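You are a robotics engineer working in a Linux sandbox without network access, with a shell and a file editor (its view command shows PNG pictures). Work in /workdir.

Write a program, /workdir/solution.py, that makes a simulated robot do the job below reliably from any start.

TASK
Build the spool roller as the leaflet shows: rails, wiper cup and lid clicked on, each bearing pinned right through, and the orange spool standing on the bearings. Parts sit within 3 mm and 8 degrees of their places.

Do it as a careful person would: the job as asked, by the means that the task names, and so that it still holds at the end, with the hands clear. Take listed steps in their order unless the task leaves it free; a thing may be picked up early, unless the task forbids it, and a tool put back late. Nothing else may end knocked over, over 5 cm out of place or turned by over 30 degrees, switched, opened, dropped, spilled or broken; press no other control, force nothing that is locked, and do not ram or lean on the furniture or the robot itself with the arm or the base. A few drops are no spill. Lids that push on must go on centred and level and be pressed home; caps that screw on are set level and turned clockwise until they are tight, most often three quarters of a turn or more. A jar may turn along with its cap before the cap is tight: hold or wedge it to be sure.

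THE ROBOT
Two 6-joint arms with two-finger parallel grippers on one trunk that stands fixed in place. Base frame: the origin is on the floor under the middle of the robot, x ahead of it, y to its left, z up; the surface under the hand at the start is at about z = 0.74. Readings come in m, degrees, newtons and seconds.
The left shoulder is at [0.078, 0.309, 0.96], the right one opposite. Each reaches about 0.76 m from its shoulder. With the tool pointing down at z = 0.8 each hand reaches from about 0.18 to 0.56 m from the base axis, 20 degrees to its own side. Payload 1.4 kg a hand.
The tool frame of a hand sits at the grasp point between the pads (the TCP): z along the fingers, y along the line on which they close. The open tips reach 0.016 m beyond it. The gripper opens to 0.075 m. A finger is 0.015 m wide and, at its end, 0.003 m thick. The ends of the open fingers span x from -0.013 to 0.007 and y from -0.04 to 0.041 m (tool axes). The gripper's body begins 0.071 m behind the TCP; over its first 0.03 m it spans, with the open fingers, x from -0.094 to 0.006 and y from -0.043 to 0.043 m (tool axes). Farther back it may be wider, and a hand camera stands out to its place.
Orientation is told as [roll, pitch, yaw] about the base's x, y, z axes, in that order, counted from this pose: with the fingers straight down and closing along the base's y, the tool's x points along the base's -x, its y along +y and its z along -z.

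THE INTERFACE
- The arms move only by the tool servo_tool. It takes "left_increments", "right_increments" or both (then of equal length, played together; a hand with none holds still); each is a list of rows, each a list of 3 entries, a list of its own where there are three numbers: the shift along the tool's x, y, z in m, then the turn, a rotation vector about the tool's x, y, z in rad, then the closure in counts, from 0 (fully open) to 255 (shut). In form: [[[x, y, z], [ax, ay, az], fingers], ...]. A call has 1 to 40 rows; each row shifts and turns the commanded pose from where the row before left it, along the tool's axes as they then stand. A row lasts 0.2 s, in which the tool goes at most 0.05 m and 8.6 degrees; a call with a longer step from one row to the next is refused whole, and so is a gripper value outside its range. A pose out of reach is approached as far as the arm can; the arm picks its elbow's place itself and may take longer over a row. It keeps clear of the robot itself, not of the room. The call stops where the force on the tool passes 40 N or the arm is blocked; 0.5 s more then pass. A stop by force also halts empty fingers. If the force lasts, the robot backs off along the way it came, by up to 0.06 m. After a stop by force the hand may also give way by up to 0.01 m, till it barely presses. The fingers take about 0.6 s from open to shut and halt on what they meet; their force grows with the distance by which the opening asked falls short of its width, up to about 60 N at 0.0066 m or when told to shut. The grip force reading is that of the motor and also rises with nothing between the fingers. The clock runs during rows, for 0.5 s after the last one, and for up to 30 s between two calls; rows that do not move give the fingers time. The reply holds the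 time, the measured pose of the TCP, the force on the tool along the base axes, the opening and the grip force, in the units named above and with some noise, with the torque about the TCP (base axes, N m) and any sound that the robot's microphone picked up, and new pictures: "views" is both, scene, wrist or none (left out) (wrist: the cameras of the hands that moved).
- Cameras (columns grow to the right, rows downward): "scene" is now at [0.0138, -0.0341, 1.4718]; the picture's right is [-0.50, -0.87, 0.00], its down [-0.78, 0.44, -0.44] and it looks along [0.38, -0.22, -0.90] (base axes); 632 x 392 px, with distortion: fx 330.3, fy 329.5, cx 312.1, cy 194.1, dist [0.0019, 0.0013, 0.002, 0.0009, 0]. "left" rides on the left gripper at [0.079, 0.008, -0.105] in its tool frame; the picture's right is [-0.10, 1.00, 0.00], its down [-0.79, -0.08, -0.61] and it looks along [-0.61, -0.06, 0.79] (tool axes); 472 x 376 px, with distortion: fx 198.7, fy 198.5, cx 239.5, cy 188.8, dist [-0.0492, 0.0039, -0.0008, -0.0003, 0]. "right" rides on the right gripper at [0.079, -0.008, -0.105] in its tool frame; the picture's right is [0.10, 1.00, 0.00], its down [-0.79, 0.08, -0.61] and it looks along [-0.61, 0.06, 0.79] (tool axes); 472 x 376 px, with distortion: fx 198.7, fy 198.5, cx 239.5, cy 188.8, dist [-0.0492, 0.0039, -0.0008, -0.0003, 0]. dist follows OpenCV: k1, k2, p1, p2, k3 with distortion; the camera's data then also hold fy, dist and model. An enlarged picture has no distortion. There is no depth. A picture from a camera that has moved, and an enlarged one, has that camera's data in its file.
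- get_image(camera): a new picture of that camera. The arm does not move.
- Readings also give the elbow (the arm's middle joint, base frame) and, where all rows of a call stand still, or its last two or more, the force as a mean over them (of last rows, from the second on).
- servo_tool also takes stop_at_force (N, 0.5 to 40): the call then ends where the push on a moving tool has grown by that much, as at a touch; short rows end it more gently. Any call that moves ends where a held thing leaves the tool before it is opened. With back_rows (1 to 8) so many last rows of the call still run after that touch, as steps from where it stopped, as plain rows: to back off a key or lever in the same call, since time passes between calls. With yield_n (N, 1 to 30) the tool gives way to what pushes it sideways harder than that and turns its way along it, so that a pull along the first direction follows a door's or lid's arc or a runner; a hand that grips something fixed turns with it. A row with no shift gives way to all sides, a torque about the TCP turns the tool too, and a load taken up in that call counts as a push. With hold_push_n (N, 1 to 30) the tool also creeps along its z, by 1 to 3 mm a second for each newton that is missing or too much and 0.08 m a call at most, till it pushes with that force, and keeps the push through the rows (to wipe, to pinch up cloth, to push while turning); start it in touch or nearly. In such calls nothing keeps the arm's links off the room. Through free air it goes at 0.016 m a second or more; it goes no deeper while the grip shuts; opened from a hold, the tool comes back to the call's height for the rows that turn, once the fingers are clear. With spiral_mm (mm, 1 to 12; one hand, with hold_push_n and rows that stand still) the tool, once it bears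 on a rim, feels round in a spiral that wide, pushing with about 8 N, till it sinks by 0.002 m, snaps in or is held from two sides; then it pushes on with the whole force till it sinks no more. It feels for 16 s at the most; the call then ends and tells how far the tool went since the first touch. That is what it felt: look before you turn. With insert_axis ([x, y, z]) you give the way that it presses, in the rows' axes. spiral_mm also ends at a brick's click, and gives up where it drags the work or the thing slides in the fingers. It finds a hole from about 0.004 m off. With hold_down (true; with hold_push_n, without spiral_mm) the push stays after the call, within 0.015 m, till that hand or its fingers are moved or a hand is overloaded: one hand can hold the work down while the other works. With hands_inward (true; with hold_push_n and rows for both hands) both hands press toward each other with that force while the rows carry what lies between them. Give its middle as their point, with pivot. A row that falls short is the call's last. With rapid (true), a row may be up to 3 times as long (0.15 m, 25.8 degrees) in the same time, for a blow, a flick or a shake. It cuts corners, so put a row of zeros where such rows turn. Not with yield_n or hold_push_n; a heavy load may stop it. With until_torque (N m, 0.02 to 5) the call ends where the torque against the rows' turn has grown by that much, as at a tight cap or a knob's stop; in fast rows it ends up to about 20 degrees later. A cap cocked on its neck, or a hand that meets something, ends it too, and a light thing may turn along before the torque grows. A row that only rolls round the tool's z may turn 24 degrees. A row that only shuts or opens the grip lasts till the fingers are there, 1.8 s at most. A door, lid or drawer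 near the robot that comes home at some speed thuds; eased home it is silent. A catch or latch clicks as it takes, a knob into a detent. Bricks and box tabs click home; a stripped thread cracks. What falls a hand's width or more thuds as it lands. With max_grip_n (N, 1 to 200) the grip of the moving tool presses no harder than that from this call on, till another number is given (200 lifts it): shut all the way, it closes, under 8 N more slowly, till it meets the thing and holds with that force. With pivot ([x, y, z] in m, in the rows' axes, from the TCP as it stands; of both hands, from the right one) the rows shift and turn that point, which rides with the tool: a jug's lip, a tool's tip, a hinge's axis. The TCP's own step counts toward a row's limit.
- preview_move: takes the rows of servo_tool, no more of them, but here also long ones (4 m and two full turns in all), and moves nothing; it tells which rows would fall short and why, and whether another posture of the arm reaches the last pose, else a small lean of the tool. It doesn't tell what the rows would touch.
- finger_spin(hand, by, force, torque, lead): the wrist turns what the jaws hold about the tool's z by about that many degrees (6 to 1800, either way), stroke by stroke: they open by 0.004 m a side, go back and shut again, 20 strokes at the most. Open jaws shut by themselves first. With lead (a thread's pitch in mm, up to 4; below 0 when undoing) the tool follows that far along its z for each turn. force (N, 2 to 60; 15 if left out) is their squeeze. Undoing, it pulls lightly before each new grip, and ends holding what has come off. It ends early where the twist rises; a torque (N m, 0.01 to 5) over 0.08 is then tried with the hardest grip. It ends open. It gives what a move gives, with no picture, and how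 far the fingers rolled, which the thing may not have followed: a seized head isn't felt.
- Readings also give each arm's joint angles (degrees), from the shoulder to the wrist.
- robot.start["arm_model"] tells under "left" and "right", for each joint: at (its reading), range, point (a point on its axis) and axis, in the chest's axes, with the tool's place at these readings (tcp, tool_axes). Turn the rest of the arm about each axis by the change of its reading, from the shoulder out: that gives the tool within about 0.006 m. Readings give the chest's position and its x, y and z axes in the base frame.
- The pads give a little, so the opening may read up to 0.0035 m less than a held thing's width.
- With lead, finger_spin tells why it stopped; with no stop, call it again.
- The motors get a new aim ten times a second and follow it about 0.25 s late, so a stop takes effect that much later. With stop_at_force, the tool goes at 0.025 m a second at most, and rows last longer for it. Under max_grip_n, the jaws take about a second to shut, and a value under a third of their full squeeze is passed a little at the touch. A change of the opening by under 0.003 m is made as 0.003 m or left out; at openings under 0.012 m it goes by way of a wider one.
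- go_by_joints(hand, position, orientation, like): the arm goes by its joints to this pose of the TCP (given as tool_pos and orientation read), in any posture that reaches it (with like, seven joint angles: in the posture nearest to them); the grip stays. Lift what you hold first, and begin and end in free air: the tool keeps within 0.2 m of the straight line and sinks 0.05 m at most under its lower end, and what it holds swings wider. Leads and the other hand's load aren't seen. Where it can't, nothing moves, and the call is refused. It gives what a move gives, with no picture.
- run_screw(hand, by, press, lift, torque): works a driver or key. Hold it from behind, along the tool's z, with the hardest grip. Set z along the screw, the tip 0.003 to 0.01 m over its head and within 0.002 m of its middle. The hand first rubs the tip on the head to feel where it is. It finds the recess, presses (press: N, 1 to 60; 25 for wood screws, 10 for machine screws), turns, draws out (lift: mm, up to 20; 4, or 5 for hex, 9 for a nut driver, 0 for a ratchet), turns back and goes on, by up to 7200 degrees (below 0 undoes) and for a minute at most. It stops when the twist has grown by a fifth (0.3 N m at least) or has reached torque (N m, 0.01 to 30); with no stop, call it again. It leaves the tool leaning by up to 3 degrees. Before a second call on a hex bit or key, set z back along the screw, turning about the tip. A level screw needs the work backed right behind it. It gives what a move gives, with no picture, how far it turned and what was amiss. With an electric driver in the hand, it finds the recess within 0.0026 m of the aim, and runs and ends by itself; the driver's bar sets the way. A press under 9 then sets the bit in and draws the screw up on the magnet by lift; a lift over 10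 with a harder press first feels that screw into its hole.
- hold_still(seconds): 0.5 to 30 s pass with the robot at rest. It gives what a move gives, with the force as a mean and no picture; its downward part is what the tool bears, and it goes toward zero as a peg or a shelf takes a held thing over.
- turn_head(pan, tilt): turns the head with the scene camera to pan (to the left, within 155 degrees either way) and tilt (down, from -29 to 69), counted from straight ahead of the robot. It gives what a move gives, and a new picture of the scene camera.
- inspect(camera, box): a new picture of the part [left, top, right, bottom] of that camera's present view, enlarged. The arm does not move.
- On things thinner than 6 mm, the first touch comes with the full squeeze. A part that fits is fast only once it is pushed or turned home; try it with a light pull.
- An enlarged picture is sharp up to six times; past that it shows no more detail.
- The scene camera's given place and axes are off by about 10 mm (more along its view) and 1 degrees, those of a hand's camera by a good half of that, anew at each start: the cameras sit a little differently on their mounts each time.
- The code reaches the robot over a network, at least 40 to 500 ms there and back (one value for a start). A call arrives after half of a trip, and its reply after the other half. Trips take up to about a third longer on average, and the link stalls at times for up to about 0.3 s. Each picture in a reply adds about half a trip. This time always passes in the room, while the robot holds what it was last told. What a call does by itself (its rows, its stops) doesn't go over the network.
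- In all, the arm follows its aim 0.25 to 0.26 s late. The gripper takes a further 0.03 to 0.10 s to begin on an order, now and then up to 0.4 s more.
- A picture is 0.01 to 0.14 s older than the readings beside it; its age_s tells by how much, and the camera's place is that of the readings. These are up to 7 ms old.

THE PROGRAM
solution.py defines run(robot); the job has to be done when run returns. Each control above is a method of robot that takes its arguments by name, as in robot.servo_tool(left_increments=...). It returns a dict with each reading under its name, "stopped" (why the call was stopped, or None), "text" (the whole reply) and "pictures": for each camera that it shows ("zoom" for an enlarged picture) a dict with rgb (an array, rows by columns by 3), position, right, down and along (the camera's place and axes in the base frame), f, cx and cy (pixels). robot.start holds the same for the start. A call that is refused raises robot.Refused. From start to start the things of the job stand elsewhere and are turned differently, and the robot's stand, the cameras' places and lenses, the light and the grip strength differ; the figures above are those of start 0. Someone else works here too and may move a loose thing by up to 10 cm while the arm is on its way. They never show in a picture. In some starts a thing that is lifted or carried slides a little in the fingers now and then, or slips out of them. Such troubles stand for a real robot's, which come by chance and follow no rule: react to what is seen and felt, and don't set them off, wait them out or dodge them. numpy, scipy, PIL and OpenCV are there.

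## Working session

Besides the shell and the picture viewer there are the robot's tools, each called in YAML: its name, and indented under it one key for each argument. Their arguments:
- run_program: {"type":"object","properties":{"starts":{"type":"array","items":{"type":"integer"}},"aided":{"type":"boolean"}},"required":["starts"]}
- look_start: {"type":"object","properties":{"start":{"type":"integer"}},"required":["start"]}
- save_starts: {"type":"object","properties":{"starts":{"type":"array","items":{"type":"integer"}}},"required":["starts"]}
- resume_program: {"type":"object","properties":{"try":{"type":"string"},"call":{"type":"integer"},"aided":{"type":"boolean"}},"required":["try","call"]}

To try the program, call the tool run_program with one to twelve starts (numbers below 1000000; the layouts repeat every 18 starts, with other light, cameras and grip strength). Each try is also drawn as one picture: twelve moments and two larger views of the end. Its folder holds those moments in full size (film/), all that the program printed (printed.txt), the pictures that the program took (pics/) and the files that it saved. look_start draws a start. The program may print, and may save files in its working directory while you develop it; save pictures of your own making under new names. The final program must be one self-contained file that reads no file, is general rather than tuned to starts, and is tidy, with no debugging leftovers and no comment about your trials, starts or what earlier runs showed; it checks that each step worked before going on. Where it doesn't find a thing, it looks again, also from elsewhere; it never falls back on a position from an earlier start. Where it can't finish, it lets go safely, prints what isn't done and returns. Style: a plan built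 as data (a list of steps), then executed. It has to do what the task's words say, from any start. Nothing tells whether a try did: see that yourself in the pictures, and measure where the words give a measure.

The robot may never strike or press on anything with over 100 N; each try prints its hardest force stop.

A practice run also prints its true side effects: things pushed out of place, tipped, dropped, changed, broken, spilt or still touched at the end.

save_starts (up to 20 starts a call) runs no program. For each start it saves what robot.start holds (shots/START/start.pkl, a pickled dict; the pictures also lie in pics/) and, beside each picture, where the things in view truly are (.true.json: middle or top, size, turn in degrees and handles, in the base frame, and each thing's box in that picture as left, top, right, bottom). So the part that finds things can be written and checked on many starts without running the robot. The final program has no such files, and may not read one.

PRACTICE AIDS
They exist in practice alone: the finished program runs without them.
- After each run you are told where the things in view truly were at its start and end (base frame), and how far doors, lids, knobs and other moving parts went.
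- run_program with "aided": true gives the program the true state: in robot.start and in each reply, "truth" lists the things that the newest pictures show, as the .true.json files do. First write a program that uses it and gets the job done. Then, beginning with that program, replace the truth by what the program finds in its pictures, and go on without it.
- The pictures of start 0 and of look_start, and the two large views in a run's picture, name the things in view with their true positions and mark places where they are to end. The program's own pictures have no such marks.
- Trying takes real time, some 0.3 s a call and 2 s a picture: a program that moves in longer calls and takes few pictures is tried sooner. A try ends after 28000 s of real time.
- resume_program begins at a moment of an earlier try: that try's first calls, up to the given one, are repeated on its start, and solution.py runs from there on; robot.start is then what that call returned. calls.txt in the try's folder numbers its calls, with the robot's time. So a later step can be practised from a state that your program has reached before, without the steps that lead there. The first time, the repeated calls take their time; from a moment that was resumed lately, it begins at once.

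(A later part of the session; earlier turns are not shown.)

View /tmp/m.png

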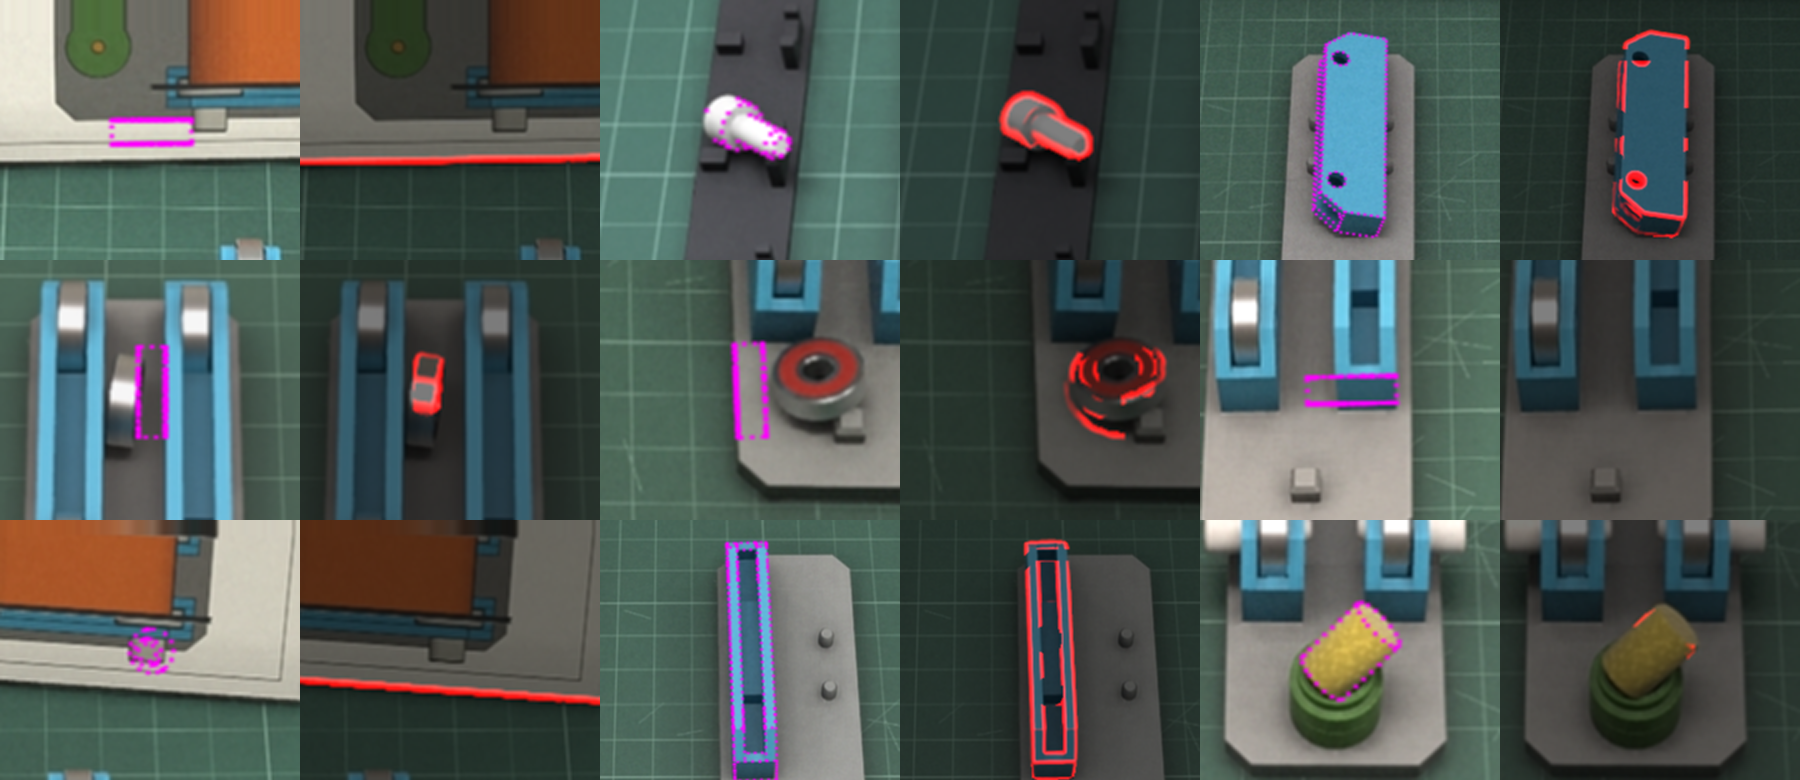

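```bash
cd /workdir && ls && wc -l src/*.py
```

```text
build.py
dev
lib.py
log.txt
mont.py
pics
runs
shots
solution.py
src
src_028
src_031
src_033
src_035
src_037
start0
v
    49 src/dbg.py
   295 src/p1_geom.py
   292 src/p2_vision.py
   372 src/p3_arm.py
   179 src/p4_parts.py
   235 src/p5_survey.py
   229 src/p6_reach.py
   591 src/p7_job.py
  2242 total
```

```bash
cd /workdir && cat src/p1_geom.py src/p2_vision.py
```

```text
"""Builds the spool roller of the leaflet.

The head camera finds the parts, the ruled mat calibrates the arms, and edge models of the parts
are fitted to the hand cameras' pictures before every grip and every fit. PLAN lists the steps.
Lengths are in metres, except where shapes and offsets are written down, which is in millimetres.
"""
from contextlib import suppress
from copy import copy
from dataclasses import dataclass, replace
from functools import cached_property, lru_cache
from itertools import product

import cv2
import numpy as np
from scipy import ndimage
from scipy.sparse.csgraph import dijkstra
from scipy.spatial import ConvexHull, KDTree
from scipy.spatial.transform import Rotation

MM = 0.001
TABLE = 0.74
EX, EY, EZ = np.eye(3)


class Trouble(Exception):
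    """An attempt that did not work out."""


# ---------------------------------------------------------------- poses

def unit(v):
    v = np.asarray(v, float)
    return v / np.maximum(np.linalg.norm(v, axis=-1, keepdims=True), 1e-12)


def pose(R=np.eye(3), p=(0, 0, 0)):
    R, p = np.asarray(R, float), np.asarray(p, float)
    T = np.zeros(np.broadcast_shapes(R.shape[:-2], p.shape[:-1]) + (4, 4))
    T[..., :3, :3], T[..., :3, 3], T[..., 3, 3] = R, p, 1
    return T


def spin(vector):
    """Rotation matrices of rotation vectors."""
    vector = np.asarray(vector, float)
    return Rotation.from_rotvec(vector.reshape(-1, 3)).as_matrix().reshape(vector.shape + (3,))


def turn(axis, degrees):
    return pose(spin(np.radians(degrees)[..., None] * np.asarray(axis)))


def shift(x=0, y=0, z=0):
    return pose(p=np.array([x, y, z]) * MM)


def moved(T, offset):
    return pose(p=offset) @ T


def twist(x):
    """The pose of six numbers: a shift and a rotation vector."""
    return pose(spin(x[..., 3:]), x[..., :3])


def untwist(T):
    turns = Rotation.from_matrix(T[..., :3, :3].reshape(-1, 3, 3)).as_rotvec()
    return np.concatenate([T[..., :3, 3], turns.reshape(T.shape[:-2] + (3,))], -1)


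def inv(T):
    return np.linalg.inv(T)


def apply(T, points):
    return np.asarray(points) @ np.swapaxes(T[..., :3, :3], -1, -2) + T[..., None, :3, 3].reshape(
        T.shape[:-2] + (1,) * (np.ndim(points) > 1) + (3,))


def angle(a, b):
    return np.degrees(np.arccos(np.clip((unit(a) * unit(b)).sum(-1), -1, 1)))


def is_near(A, B, millimetres, degrees):
    return np.abs(untwist(inv(A) @ B) / spread(millimetres, degrees)).max() < 1


def spread(millimetres, degrees):
    """Standard deviations of a pose, along and about three axes."""
    return np.r_[np.ones(3) * millimetres * MM, np.radians(np.ones(3) * degrees)]


# ---------------------------------------------------------------- shapes

def circle(centre, axis, radius, count):
    u = unit(np.cross(axis, EX if abs(axis[0]) < 0.7 else EY))
    t = np.linspace(0, 2 * np.pi, count, endpoint=False)[:, None]
    return np.asarray(centre) + radius * (np.cos(t) * u + np.sin(t) * np.cross(axis, u))


class Shape:
    """Edges to look for in pictures, and convex solids that hide things and can be bumped into."""

    def __init__(self):
        self.points, self.tangents, self.skin = np.zeros((3, 0, 3))
        self.tubes, self.solids, self.hulls = [], [], []

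    def path(self, corners, closed=False):
        corners = np.array(corners, float)
        for a, b in list(zip(corners, np.roll(corners, -1, 0)))[:None if closed else -1]:
            count = max(1, round(np.linalg.norm(b - a) / 0.7))
            t = (np.arange(count)[:, None] + 0.5) / count
            self.points = np.vstack([self.points, (a + t * (b - a)) * MM])
            self.tangents = np.vstack([self.tangents, np.tile(unit(b - a), (count, 1))])
        return self

    def ring(self, centre, axis, radius):
        points = circle(centre, axis, radius, round(9 * radius))
        self.points = np.vstack([self.points, points * MM])
        self.tangents = np.vstack([self.tangents, unit(np.cross(axis, points - centre))])
        return self

    def solid(self, corners, spacing=6):
        corners = np.array(corners, float) * MM
        hull = ConvexHull(corners)
        self.solids.append(hull.equations[np.unique(hull.equations.round(6), axis=0, return_index=True)[1]])
        self.hulls.append(corners[hull.vertices])
        skin = [corners[hull.vertices]]
        for face in corners[hull.simplices]:
            n = int(np.ptp(face, axis=0).max() / (0.7 * spacing * MM)) + 1
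            skin.append(np.array([(i, j, n - i - j) for i in range(n + 1) for j in range(n + 1 - i)]) @ face / n)
        skin = np.vstack(skin)
        sparse = np.unique(np.round(skin / (spacing * MM)), axis=0, return_index=True)[1]
        self.skin = np.vstack([self.skin, skin[np.union1d(sparse, np.arange(len(hull.vertices)))]])
        return self

    def box(self, xs, ys, zs, spacing=6):
        return self.solid(list(product(xs, ys, zs)), spacing)

    def prism(self, outline, offset):
        a = np.array(outline, float)
        self.path(a, True).path(a + offset, True)
        for corner in a:
            self.path([corner, corner + offset])
        return self.solid([*a, *(a + offset)])

    def lathe(self, profile, rings=(), origin=(0, 0, 0)):
        """A convex body turned about z from (height, radius) pairs; rings tells which of them show."""
        centres = [np.add(origin, h * EZ) for h, _ in profile]
        radii = [r for _, r in profile]
        for k in range(len(profile) - 1):
            self.tubes.append((centres[k] * MM, centres[k + 1] * MM, radii[k] * MM, radii[k + 1] * MM))
        for k in rings:
            self.ring(centres[k], EZ, radii[k])
        return self.solid(np.vstack([circle(c, EZ, r, 24) for c, r in zip(centres, radii)]))

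    def edges(self, eye):
        """Points and tangents of all edges, with the outlines of round bodies as seen from the eye."""
        points, tangents = [self.points], [self.tangents]
        for a, b, r0, r1 in self.tubes:
            out = (eye - a) * (1, 1, 0)
            facing = (r0 + (r1 - r0) * (eye - a)[2] / (b - a)[2]) / max(np.linalg.norm(out), 1e-9)
            count = max(1, round(abs(b - a)[2] / (0.7 * MM)))
            t = (np.arange(count)[:, None] + 0.5) / count
            for side in (-1, 1) if abs(facing) < 1 else ():
                n = facing * unit(out) + side * np.sqrt(1 - facing ** 2) * np.cross(EZ, unit(out))
                line = b - a + (r1 - r0) * n
                points.append(a + r0 * n + t * line)
                tangents.append(np.tile(unit(line), (count, 1)))
        return np.vstack(points), np.vstack(tangents)

    def hides(self, points, eye, grow):
        hidden = np.zeros(len(points), bool)
        for planes in self.solids:
            height = points @ planes[:, :3].T + planes[:, 3] - grow
            rate = (eye - points) @ planes[:, :3].T
            t = -height / np.where(np.abs(rate) < 1e-12, 1e-12, rate)
            hidden |= (np.where(rate < 0, t, 0).max(1, initial=0) < np.where(rate >= 0, t, 1).min(1, initial=1))
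        return hidden

    def distance(self, points):
        """The least distance of the points from the solids, if under 30 mm; below zero inside."""
        least = 30 * MM
        for planes, hull in zip(self.solids, self.hulls):
            near = points[((points > hull.min(0) - least) & (points < hull.max(0) + least)).all(1)] \
                if least > 0 else points[((points > hull.min(0)) & (points < hull.max(0))).all(1)]
            if len(near):
                least = min(least, (near @ planes[:, :3].T + planes[:, 3]).max(1).min())
        return least


def base_shape():
    s = Shape().prism([(91, 27, 0), (82, 36, 0), (-82, 36, 0), (-91, 27, 0),
                       (-91, -27, 0), (-82, -36, 0), (82, -36, 0), (91, -27, 0)], (0, 0, 11.7))
    for x, y in product((8, 38), (-20.5, 20.5)):
        s.lathe([(0, 4), (7, 4), (9, 2.75)], (0, 2), (x, y, 11.7))
    square = np.array([(1, 1, 0), (-1, 1, 0), (-1, -1, 0), (1, -1, 0)])
    foot, top = 5 * square + (-71, 0, 11.7), 3.5 * square + (-71, 0, 20.7)
    return s.prism(foot, (0, 0, 7)).path(top, True).solid([*(foot + (0, 0, 7)), *top])


def rail_shape():
    s = Shape()

    def outline(y):
        return [(-62, y, 0), (-62, y, 22), (-51, y, 35.5), (51, y, 35.5), (62, y, 22), (62, y, 0)]

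    for side in (-1, 1):
        outer, inner = side * 10.25, side * 5.15
        s.path(outline(outer), True).path(outline(inner)[1:5]).solid(outline(outer) + outline(inner))
        for end in (-1, 1):
            s.path([(end * 51, inner, 35.5), (end * 51, outer, 35.5)])
            s.ring((end * 42, outer, 27), EY, 5).ring((end * 42, inner, 27), EY, 5)
        s.path([(side * 62, -10.25, 0), (side * 62, 10.25, 0)])
        s.path([(side * 62, -10.25, 22), (side * 62, 10.25, 22)])
        s.path([(side * 57.6, -5.15, 22), (side * 57.6, 5.15, 22)])
        s.box((side * 57.6, side * 62), (-10.25, 10.25), (0, 22))
    return s.box((-26.3, 26.3), (-10.25, 10.25), (0, 21)).box((-62, 62), (-10.25, 10.25), (0, 11.3))


def bearing_shape():
    s = Shape().lathe([(-4.5, 15), (4.5, 15)], (0, 1))
    for z, radius in product((-4.5, 4.5), (5.1, 7.5, 12.7)):
        s.ring((0, 0, z), EZ, radius)
    return s


def pin_shape():
    return Shape().lathe([(-12, 7), (-11, 8), (0, 8)], (0, 2)).lathe([(0, 4.8), (20.5, 4.8), (23, 3.2)], (1, 2))


def cup_shape():
    s = Shape().lathe([(0, 14.75), (21.5, 14.75)], (0, 1)).lathe([(21.5, 12.05), (27, 12.05), (28, 11.25)], (0, 1, 2))
    return s.ring((0, 0, 28), EZ, 10)


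def socket_shape():
    """The underside of the cup."""
    square = [(x * 5.15, y * 5.15, 0) for x, y in ((1, 1), (-1, 1), (-1, -1), (1, -1))]
    return Shape().path(square, True)


def plug_shape():
    return Shape().lathe([(-12.5, 9.2), (12.5, 9.2)], (0, 1))


def lid_shape():
    return Shape().lathe([(0, 14.75), (20, 14.75)], (0, 1)).lathe([(20, 3), (24, 3)], (1,)).ring((0, 0, 0), EZ, 12.3)


def spool_shape():
    s = Shape().lathe([(-19, 52.5), (19, 52.5)], (0, 1))
    for side in (-1, 1):
        s.lathe([(side * 19, 70), (side * 22, 70)], (0, 1))
        s.ring((0, 0, side * 22), EZ, 62).ring((0, 0, side * 22), EZ, 28.5)
    return s


def leaflet_shape():
    return Shape().prism([(0, -210, 0), (0, 210, 0), (148.5, 210, 257), (148.5, -210, 257)], (3, 0, 0))


def on_both_fingers(gap, *corners):
    return [[(x, side * (y + gap / 2), z) for x, y, z in corners] for side in (-1, 1)]


def finger_outline(gap):
    """The edges of the fingers that the hand's camera sees, in the tool's frame."""
    s = Shape()
    for line in (((6, -0.1, 15.2), (-7.3, -0.1, 15.2), (-44.9, 1.8, -28)), ((6, 3, 14.5), (6, 6.1, -3)),
                 ((6, 7.85, -12), (6, 15.4, -30)), ((6, 0.9, 15.5), (6, 2, 15.5))):
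        for corners in on_both_fingers(gap, *line):
            s.path(corners)
    return s


@lru_cache(None)
def hand_shape(gap, whole=False):
    """The fingers at an opening in mm and the gripper's plate, in the tool's frame; the whole hand
    has its motors and its camera too."""
    s = Shape().box((-94, 8), (-44, 44), (-100, -68), 14)
    knee = ((6.5, 0, -10), (6.5, 7.5, -10), (-29.5, 0, -10), (-29.5, 4, -10))
    for corners in on_both_fingers(gap, (6.3, 0, 15.5), (6.3, 3, 15.5), (-7.3, 0, 15.5), (-7.3, 2.5, 15.5), *knee):
        s.solid(corners, 2.5)
    for corners in on_both_fingers(gap, *knee, (9, 0, -65), (9, 30, -65), (-78, 0, -65), (-78, 28, -65)):
        s.solid(corners, 7)
    heel = ((-94, 0, -48), (-94, 27, -48), (-55, 0, -38), (-55, 18, -38))
    for corners in on_both_fingers(gap, *heel, *product((-94, 8), (0, 29), (-78, -65))):
        s.solid(corners, 10)
    if whole:
        s.box((-91, -10), (-30, 30), (-260, -100), 22).box((-140, -40), (-40, 40), (-240, -170), 30)
        s.box((-10, 80), (-14, 14), (-134, -120), 18).box((75, 110), (-22, 22), (-140, -103), 14)
    return s


# ---------------------------------------------------------------- pictures

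def camera_pose(picture):
    u, _, v = np.linalg.svd(np.array([picture["right"], picture["down"], picture["along"]]).T)
    return pose(u @ v, picture["position"])


def picture_box(picture, direction, zoom):
    """The box of a camera's view that is centred on a direction in the camera's frame."""
    size = np.array(picture["rgb"].shape[1::-1], float)
    slope = direction[:2] / max(direction[2], 1e-3)
    slope = slope * (1 + picture["dist"][0] * min(slope @ slope, 2))
    half = size / zoom / 2
    middle = np.clip((picture["cx"], picture["cy"]) + picture["f"] * slope, half, size - half)
    return [*(middle - half).tolist(), *(middle + half).tolist()]


def sample(image, pixels):
    flat = pixels.reshape(-1, 2).astype(np.float32)
    rows = np.pad(flat, ((0, 1000 - len(flat) % 1000), (0, 0))).reshape(-1, 1000, 2)
    values = cv2.remap(image, rows[..., 0], rows[..., 1], cv2.INTER_LINEAR, borderMode=cv2.BORDER_REPLICATE)
    return values.reshape((-1,) + image.shape[2:])[:len(flat)].reshape(pixels.shape[:-1] + image.shape[2:])


def blur(image, sigma):
    return cv2.GaussianBlur(image.astype(np.float32), (0, 0), sigma)


TINTS = {"mat": (-0.29, -0.12), "grey": (0, -0.03), "wood": (0.26, -0.32), "yellow": (0.11, -0.68),
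         "orange": (0.56, -0.66), "blue": (-0.6, 0.16), "green": (-0.28, -0.52)}


class View:
    """A picture without distortion, and the pose T of its camera. Tints are the logarithms of red and blue
    over green; the camera's colour cast is taken from the mat unless it is given."""

    def __init__(self, picture, cast=None):
        self.rgb, self.f, self.centre = picture["rgb"], picture["f"], np.array([picture["cx"], picture["cy"]])
        self.size = np.array(self.rgb.shape[1::-1])
        self.T = camera_pose(picture)
        self.soft = blur(self.rgb, 0.7)
        self.logs = np.log(blur(self.rgb, 1.2) + 6)
        tints = self.logs[..., ::2] - self.logs[..., 1:2]
        self.cast = self.colour_cast(tints) if cast is None else cast
        self.tints = tints - self.cast
        red, blue = np.moveaxis(self.tints, 2, 0)
        self.mat = (red < -0.11) & (blue < 0.02) & (blue > red - 0.1)
        self.tensors = {}

    def colour_cast(self, tints):
        pixels = np.argwhere(np.linalg.norm(tints - TINTS["mat"], axis=2) < 0.27)
        before_robot = (np.abs(self.ground(pixels[:, ::-1])[:, :2] - (0.45, 0)) < (0.25, 0.4)).all(1)
        greens = tints[tuple(pixels[before_robot].T)]
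        return np.median(greens, 0) - TINTS["mat"] if len(greens) > 1000 else np.zeros(2)

    @cached_property
    def masks(self):
        """The pixels of each colour."""
        nearest = np.argmin([np.linalg.norm(self.tints - tint, axis=2) for tint in TINTS.values()], 0)
        masks = {name: nearest == k for k, name in enumerate(TINTS)}
        shade = self.logs[..., 1] - np.median(self.logs[..., 1][self.mat if self.mat.any() else ...])
        return dict(masks, pale=masks["grey"] & (shade > -0.05), dark=~self.mat & (shade < -0.25) | (shade < -0.9),
                    red=(self.tints[..., 0] > 0.4) & (self.tints[..., 1] > -0.35))

    @property
    def eye(self):
        return self.T[:3, 3]

    def pixels(self, points):
        local = (points - self.eye) @ self.T[:3, :3]
        return self.centre + self.f * local[..., :2] / np.maximum(local[..., 2:], 1e-3)

    def rays(self, pixels):
        slopes = (np.asarray(pixels, float) - self.centre) / self.f
        return np.concatenate([slopes, np.ones(slopes.shape[:-1] + (1,))], -1) @ self.T[:3, :3].T

    def ground(self, pixels, height=0.0):
        rays = self.rays(pixels)
        return self.eye + rays * (TABLE + height - self.eye[2]) / np.minimum(rays[..., 2:], -1e-3)

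    def shows(self, points, border=4):
        pixels = self.pixels(points)
        return ((pixels > border) & (pixels < self.size - 1 - border)).all(-1)

    def tensor(self, sigma):
        """Products of the relative colour gradients, with the mat's own lines left out."""
        if sigma not in self.tensors:
            image = blur(self.rgb, sigma)
            gy, gx = np.gradient(image, axis=(0, 1)) / (image.mean(2, keepdims=True) + 30) * 2.5 * sigma
            products = np.dstack([(gx * gx).sum(2), (gx * gy).sum(2), (gy * gy).sum(2)])
            products[ndimage.binary_erosion(self.mat, iterations=int(sigma) + 2, border_value=1)] = 0
            self.tensors[sigma] = products.astype(np.float32)
        return self.tensors[sigma]


# ---------------------------------------------------------------- the ruled mat

CELL = 0.02


def line_points(view, sigma):
    """Pixels on the middle of the mat's lines, with their normals."""
    grey = np.log(view.rgb.astype(np.float32).mean(2) + 8)
    gx, gy, xx, yy, xy = (ndimage.gaussian_filter(grey, sigma, order=order)
                          for order in ((0, 1), (1, 0), (0, 2), (2, 0), (1, 1)))
    bend = (xx + yy) / 2 - np.hypot((xx - yy) / 2, xy)
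    heading = 0.5 * np.arctan2(2 * xy, xx - yy) + np.pi / 2
    normal = np.dstack([np.cos(heading), np.sin(heading)])
    step = normal * (-(gx * normal[..., 0] + gy * normal[..., 1]) / np.minimum(bend, -1e-9))[..., None]
    on_mat = ndimage.binary_erosion(ndimage.binary_closing(view.mat, iterations=2), iterations=2)
    found = on_mat & (bend * sigma ** 2 < -0.012) & (np.abs(step) < 0.55).all(2)
    return np.argwhere(found)[:, ::-1] + step[found], normal[found]


def straight_pieces(view, pixels, normals, sigma):
    """Groups line points into straight pieces: the axis each point's line crosses (or -1), and the pieces."""
    local = np.c_[(pixels - view.centre) / view.f, np.ones(len(pixels))]
    planes = unit(np.cross(local, np.c_[-normals[:, 1], normals[:, 0], 0 * normals[:, 0]])) @ view.T[:3, :3].T
    usable = (np.abs(planes[:, :2]).min(1) < 0.25) & (unit(view.rays(pixels))[:, 2] < -0.3)
    crosses, pieces = np.full(len(pixels), -1), []
    for axis in (0, 1):
        chosen = np.nonzero(usable & (np.abs(planes[:, :2]).argmax(1) == axis))[0]
        where = tuple(np.round(pixels[chosen]).astype(int).clip(0, view.size - 1).T[::-1])
        mask = np.zeros(view.rgb.shape[:2], np.uint8)
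        mask[where] = 1
        labels = cv2.connectedComponents(cv2.dilate(mask, np.ones((2, 2))))[1][where]
        for label in np.nonzero(np.bincount(labels) >= 7)[0]:
            members = chosen[labels == label]
            middle = local[members].mean(0)
            _, sizes, directions = np.linalg.svd(local[members] - middle, full_matrices=False)
            if sizes[1] * view.f / np.sqrt(len(members)) < 0.5 * sigma:
                pieces.append((*unit(np.cross(middle, directions[0])), 1 - axis, 0.5 / (sizes[0] * view.f) + 0.003))
                crosses[members] = axis
    return crosses, np.array(pieces).reshape(-1, 5)


def locate_on_mat(view, origin, doubt):
    """The camera's pose from the mat's lines, or None. Two lines cross at the origin; the pose is
    the one within half a cell of view.T, whose height may be off by the doubt."""
    height = view.eye[2] - TABLE
    sigma = float(np.clip(0.35 * MM * view.f / (1.4 * height), 1, 2))
    pixels, normals = line_points(view, sigma)
    crosses, pieces = straight_pieces(view, pixels, normals, sigma)
    if min(np.sum(pieces[:, 3] == axis) for axis in (0, 1)) < 8:
        return None
    R, runs, noise = view.T[:3, :3], np.eye(3)[pieces[:, 3].astype(int)], pieces[:, 4]
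    for scale in (0.2, 0.1, 0.05, 0.03, 0.02, 0.01, 0.005, 0.005):
        planes = pieces[:, :3] @ R.T
        errors, J = (planes * runs).sum(1), np.cross(planes, runs)
        weights = 1 / noise ** 2 / (1 + (errors / (scale + noise)) ** 2) ** 2
        R = spin(-np.linalg.solve(J.T * weights @ J + 400 * np.eye(3), J.T * weights @ errors)) @ R
    used = crosses >= 0
    local = view.rays(pixels[used]) @ view.T[:3, :3]
    across, rays = np.eye(3)[crosses[used]], local @ R.T
    heights = height + np.linspace(-1, 1, 161) * min(0.2 * height, 3 * doubt)
    waves = np.exp(2j * np.pi * heights[:, None] * (rays * across).sum(1) / -rays[:, 2] / CELL) * unit(rays)[:, 2] ** 4
    waves = waves @ across[:, :2]
    best = np.abs(waves).sum(1).argmax()
    eye = np.r_[origin - np.angle(waves[best]) * CELL / 2 / np.pi, TABLE + heights[best]]
    eye[:2] += CELL * np.round((view.eye[:2] - eye[:2]) / CELL)
    for scale in sigma * np.array([3, 2, 1.5, 1, 0.7, 0.5, 0.4, 0.4, 0.4]):
        rays = local @ R.T
        depth = (TABLE - eye[2]) / rays[:, 2]
        line = ((eye + rays * depth[:, None] - np.r_[origin, 0]) * across).sum(1) / CELL
        slope = across - np.outer((rays * across).sum(1) / rays[:, 2], EZ)
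        gain = view.f / depth / np.linalg.norm((slope @ R)[:, :2], axis=1)
        errors = (line - np.round(line)) * CELL * gain
        J = np.c_[slope, np.cross(rays * depth[:, None], slope)] * gain[:, None]
        weights = (gain * CELL > 5 * sigma) / (1 + (errors / scale) ** 2) ** 2
        normal = J.T * weights @ J + np.eye(6)
        step = -np.linalg.solve(normal, J.T * weights @ errors)
        eye, R = eye + step[:3], spin(step[3:]) @ R
    good = np.abs(errors) < 0.6 * sigma
    log("   mat", len(pieces), "inl %.2f" % good.mean(), "sd", np.sqrt(np.diag(inv(normal))[:3]) / MM, "d", (eye - view.eye) / MM)  #D
    if good.mean() < 0.7 or np.sqrt(np.diag(inv(normal))[:3]).max() > 1.2 * MM + 0.002 * height:
        return None
    return pose(R, eye)


# ---------------------------------------------------------------- fitting shapes to edges

def visible_edges(view, bodies, others, spacing=3):
    """Points and tangents on the edges of bodies (shape and pose each) that the view shows."""
    found = []
    for k, (shape, T) in enumerate(bodies):
        eye = apply(inv(T), view.eye)
        stride = max(1, round(spacing * np.linalg.norm(eye) / view.f / (0.7 * MM)))
        points, tangents = (a[::stride] for a in shape.edges(eye))
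        seen = view.shows(apply(T, points))
        seen[seen] = ~shape.hides(points[seen], eye, -0.15 * MM)
        points = apply(T, points)
        for other, place in [*bodies[:k], *bodies[k + 1:]]:
            seen[seen] = ~other.hides(apply(inv(place), points[seen]), apply(inv(place), view.eye), -0.15 * MM)
        for other, place in others:
            seen[seen] = ~other.hides(apply(inv(place), points[seen]), apply(inv(place), view.eye), 0.4 * MM)
        found.append(np.c_[points, tangents @ T[:3, :3].T][seen])
    return np.hsplit(np.vstack(found), 2)


def edge_pixels(view, points, tangents):
    pixels = view.pixels(points)
    along = unit(view.pixels(points + 1e-4 * tangents) - pixels)
    return pixels, along[..., ::-1] * (-1, 1)


def nearest_edges(view, pixels, normals, radius):
    """For each pixel, the way along its normal to the likeliest edge, and how clear that edge is."""
    offsets = np.arange(-radius - 1.5, radius + 1.6, 0.5)
    along = normals[:, ::-1] * (1, -1)
    profile = sum(sample(view.soft, (pixels + k * along)[:, None] + offsets[:, None] * normals[:, None])
                  for k in (-1.5, 0, 1.5)) / 3
    rise = np.linalg.norm(profile[:, 4:] - profile[:, :-4], axis=2)
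    peak = (rise[:, 1:-1] >= rise[:, :-2]) & (rise[:, 1:-1] > rise[:, 2:])
    contrast = peak * rise[:, 1:-1] / (profile[:, 3:-3].mean(2) + 30)
    offsets = offsets[3:-3]
    best = (np.minimum(contrast, 0.35) * np.exp(-0.5 * (offsets / (0.6 * radius)) ** 2)).argmax(1)
    rows = np.arange(len(pixels))
    a, b, c = (rise[rows, best + k] for k in range(3))
    return (offsets[best] + 0.25 * (a - c) / np.minimum(a - 2 * b + c, -1e-6),
            np.clip((contrast[rows, best] - 0.04) / 0.12, 0, 1))


def edge_support(view, points, tangents, sigma):
    """How well the picture's edges run along the given ones, from 0 to 1 (for many poses at once)."""
    pixels, normals = edge_pixels(view, points, tangents)
    xx, xy, yy = np.moveaxis(sample(view.tensor(sigma), pixels), -1, 0)
    nx, ny = np.moveaxis(normals, -1, 0)
    across = np.maximum(xx * nx * nx + 2 * xy * nx * ny + yy * ny * ny, 0)
    strength = np.maximum(np.sqrt(across) - 1.5 * np.sqrt(np.maximum(xx + yy - across, 0)), 0)
    return (strength / (strength + 0.08) * view.shows(points, 0)).mean(-1)


@dataclass
class Fit:
    change: np.ndarray      # carries the poses that were assumed to the poses that are seen
    match: float            # the share of the edge points that lie on an edge
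    count: int              # the number of edge points in view
    surprise: float         # the squared size of the change, in standard deviations


def refine(view, bodies, others, frame, doubt, x, radii):
    """Pulls the bodies onto the picture's edges, starting from the twist x in the frame."""
    back, match, points = inv(frame), 0.0, []
    for radius in radii:
        change = frame @ twist(x) @ back
        points, tangents = visible_edges(view, [(s, change @ T) for s, T in bodies], others)
        if len(points) < 10:
            break
        pixels, normals = edge_pixels(view, points, tangents)
        offsets, clarity = nearest_edges(view, pixels, normals, radius)
        goal, local = (pixels * normals).sum(1) + offsets, apply(back @ inv(change), points)
        for scale in radius / np.array([2, 3, 4]):
            errors = (view.pixels(apply(frame @ twist(x + 1e-5 * np.eye(7, 6, -1)), local)) * normals).sum(2) - goal
            errors, J = errors[0], (errors[1:] - errors[0]).T / 1e-5
            weights = 0.4 * clarity / (1 + (errors / scale) ** 2) ** 2 / max(scale, 1) ** 2
            x = x - np.linalg.solve(J.T * weights @ J + np.diag(doubt ** -2), J.T * weights @ errors + x / doubt ** 2)
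        match = float(np.mean((clarity > 0.15) * np.exp(-0.5 * (errors / 0.8) ** 2)))
    return Fit(frame @ twist(x) @ back, match, len(points), float(np.sum((x / doubt) ** 2)))


def fit(view, bodies, others, frame, doubt, seeds=4):
    """Fits bodies that move as one, and may be off by the standard deviations in doubt along and about
    the frame's axes. Many poses are scored first, and the best are refined."""
    points, tangents = visible_edges(view, bodies, others)
    if len(points) < 10:
        return Fit(np.eye(4), 0.0, len(points), 0.0)
    some = slice(None, None, 1 + len(points) // 120)
    points, tangents = apply(inv(frame), points[some]), tangents[some] @ frame[:3, :3]
    random = np.random.default_rng(0)
    guesses, width = np.zeros((1, 6)), 1.3
    unmoved = view.pixels(apply(frame, points))
    for _ in range(3):
        x = np.vstack([guesses, guesses[random.integers(len(guesses), size=900)]
                       + width * doubt * random.normal(size=(900, 6))])
        places = frame @ twist(x)
        placed = apply(places, points)
        pixels = view.pixels(placed)
        sigma = int(np.clip(np.median(np.abs(pixels - unmoved)) * width / 6, 1, 4))
        score = edge_support(view, placed, tangents @ np.swapaxes(places[:, :3, :3], 1, 2), sigma)
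        score -= 0.003 * ((x / doubt) ** 2).sum(1)
        kept = []
        for k in np.argsort(-score)[:200]:
            if len(kept) < 2 * seeds and all(np.abs(pixels[k] - pixels[j]).mean() > 1.2 * sigma for j in kept):
                kept.append(k)
        guesses, width = x[kept], width / 2.8
    fits = [refine(view, bodies, others, frame, doubt, x, (4, 3)) for x in [np.zeros(6), *guesses[:seeds]]]
    best = max(fits, key=lambda f: f.match - 0.003 * f.surprise)
    best = refine(view, bodies, others, frame, doubt, untwist(inv(frame) @ best.change @ frame), (3, 2, 2))
    show_fit(view, bodies, others, frame, best, doubt)  #D
    return best
```

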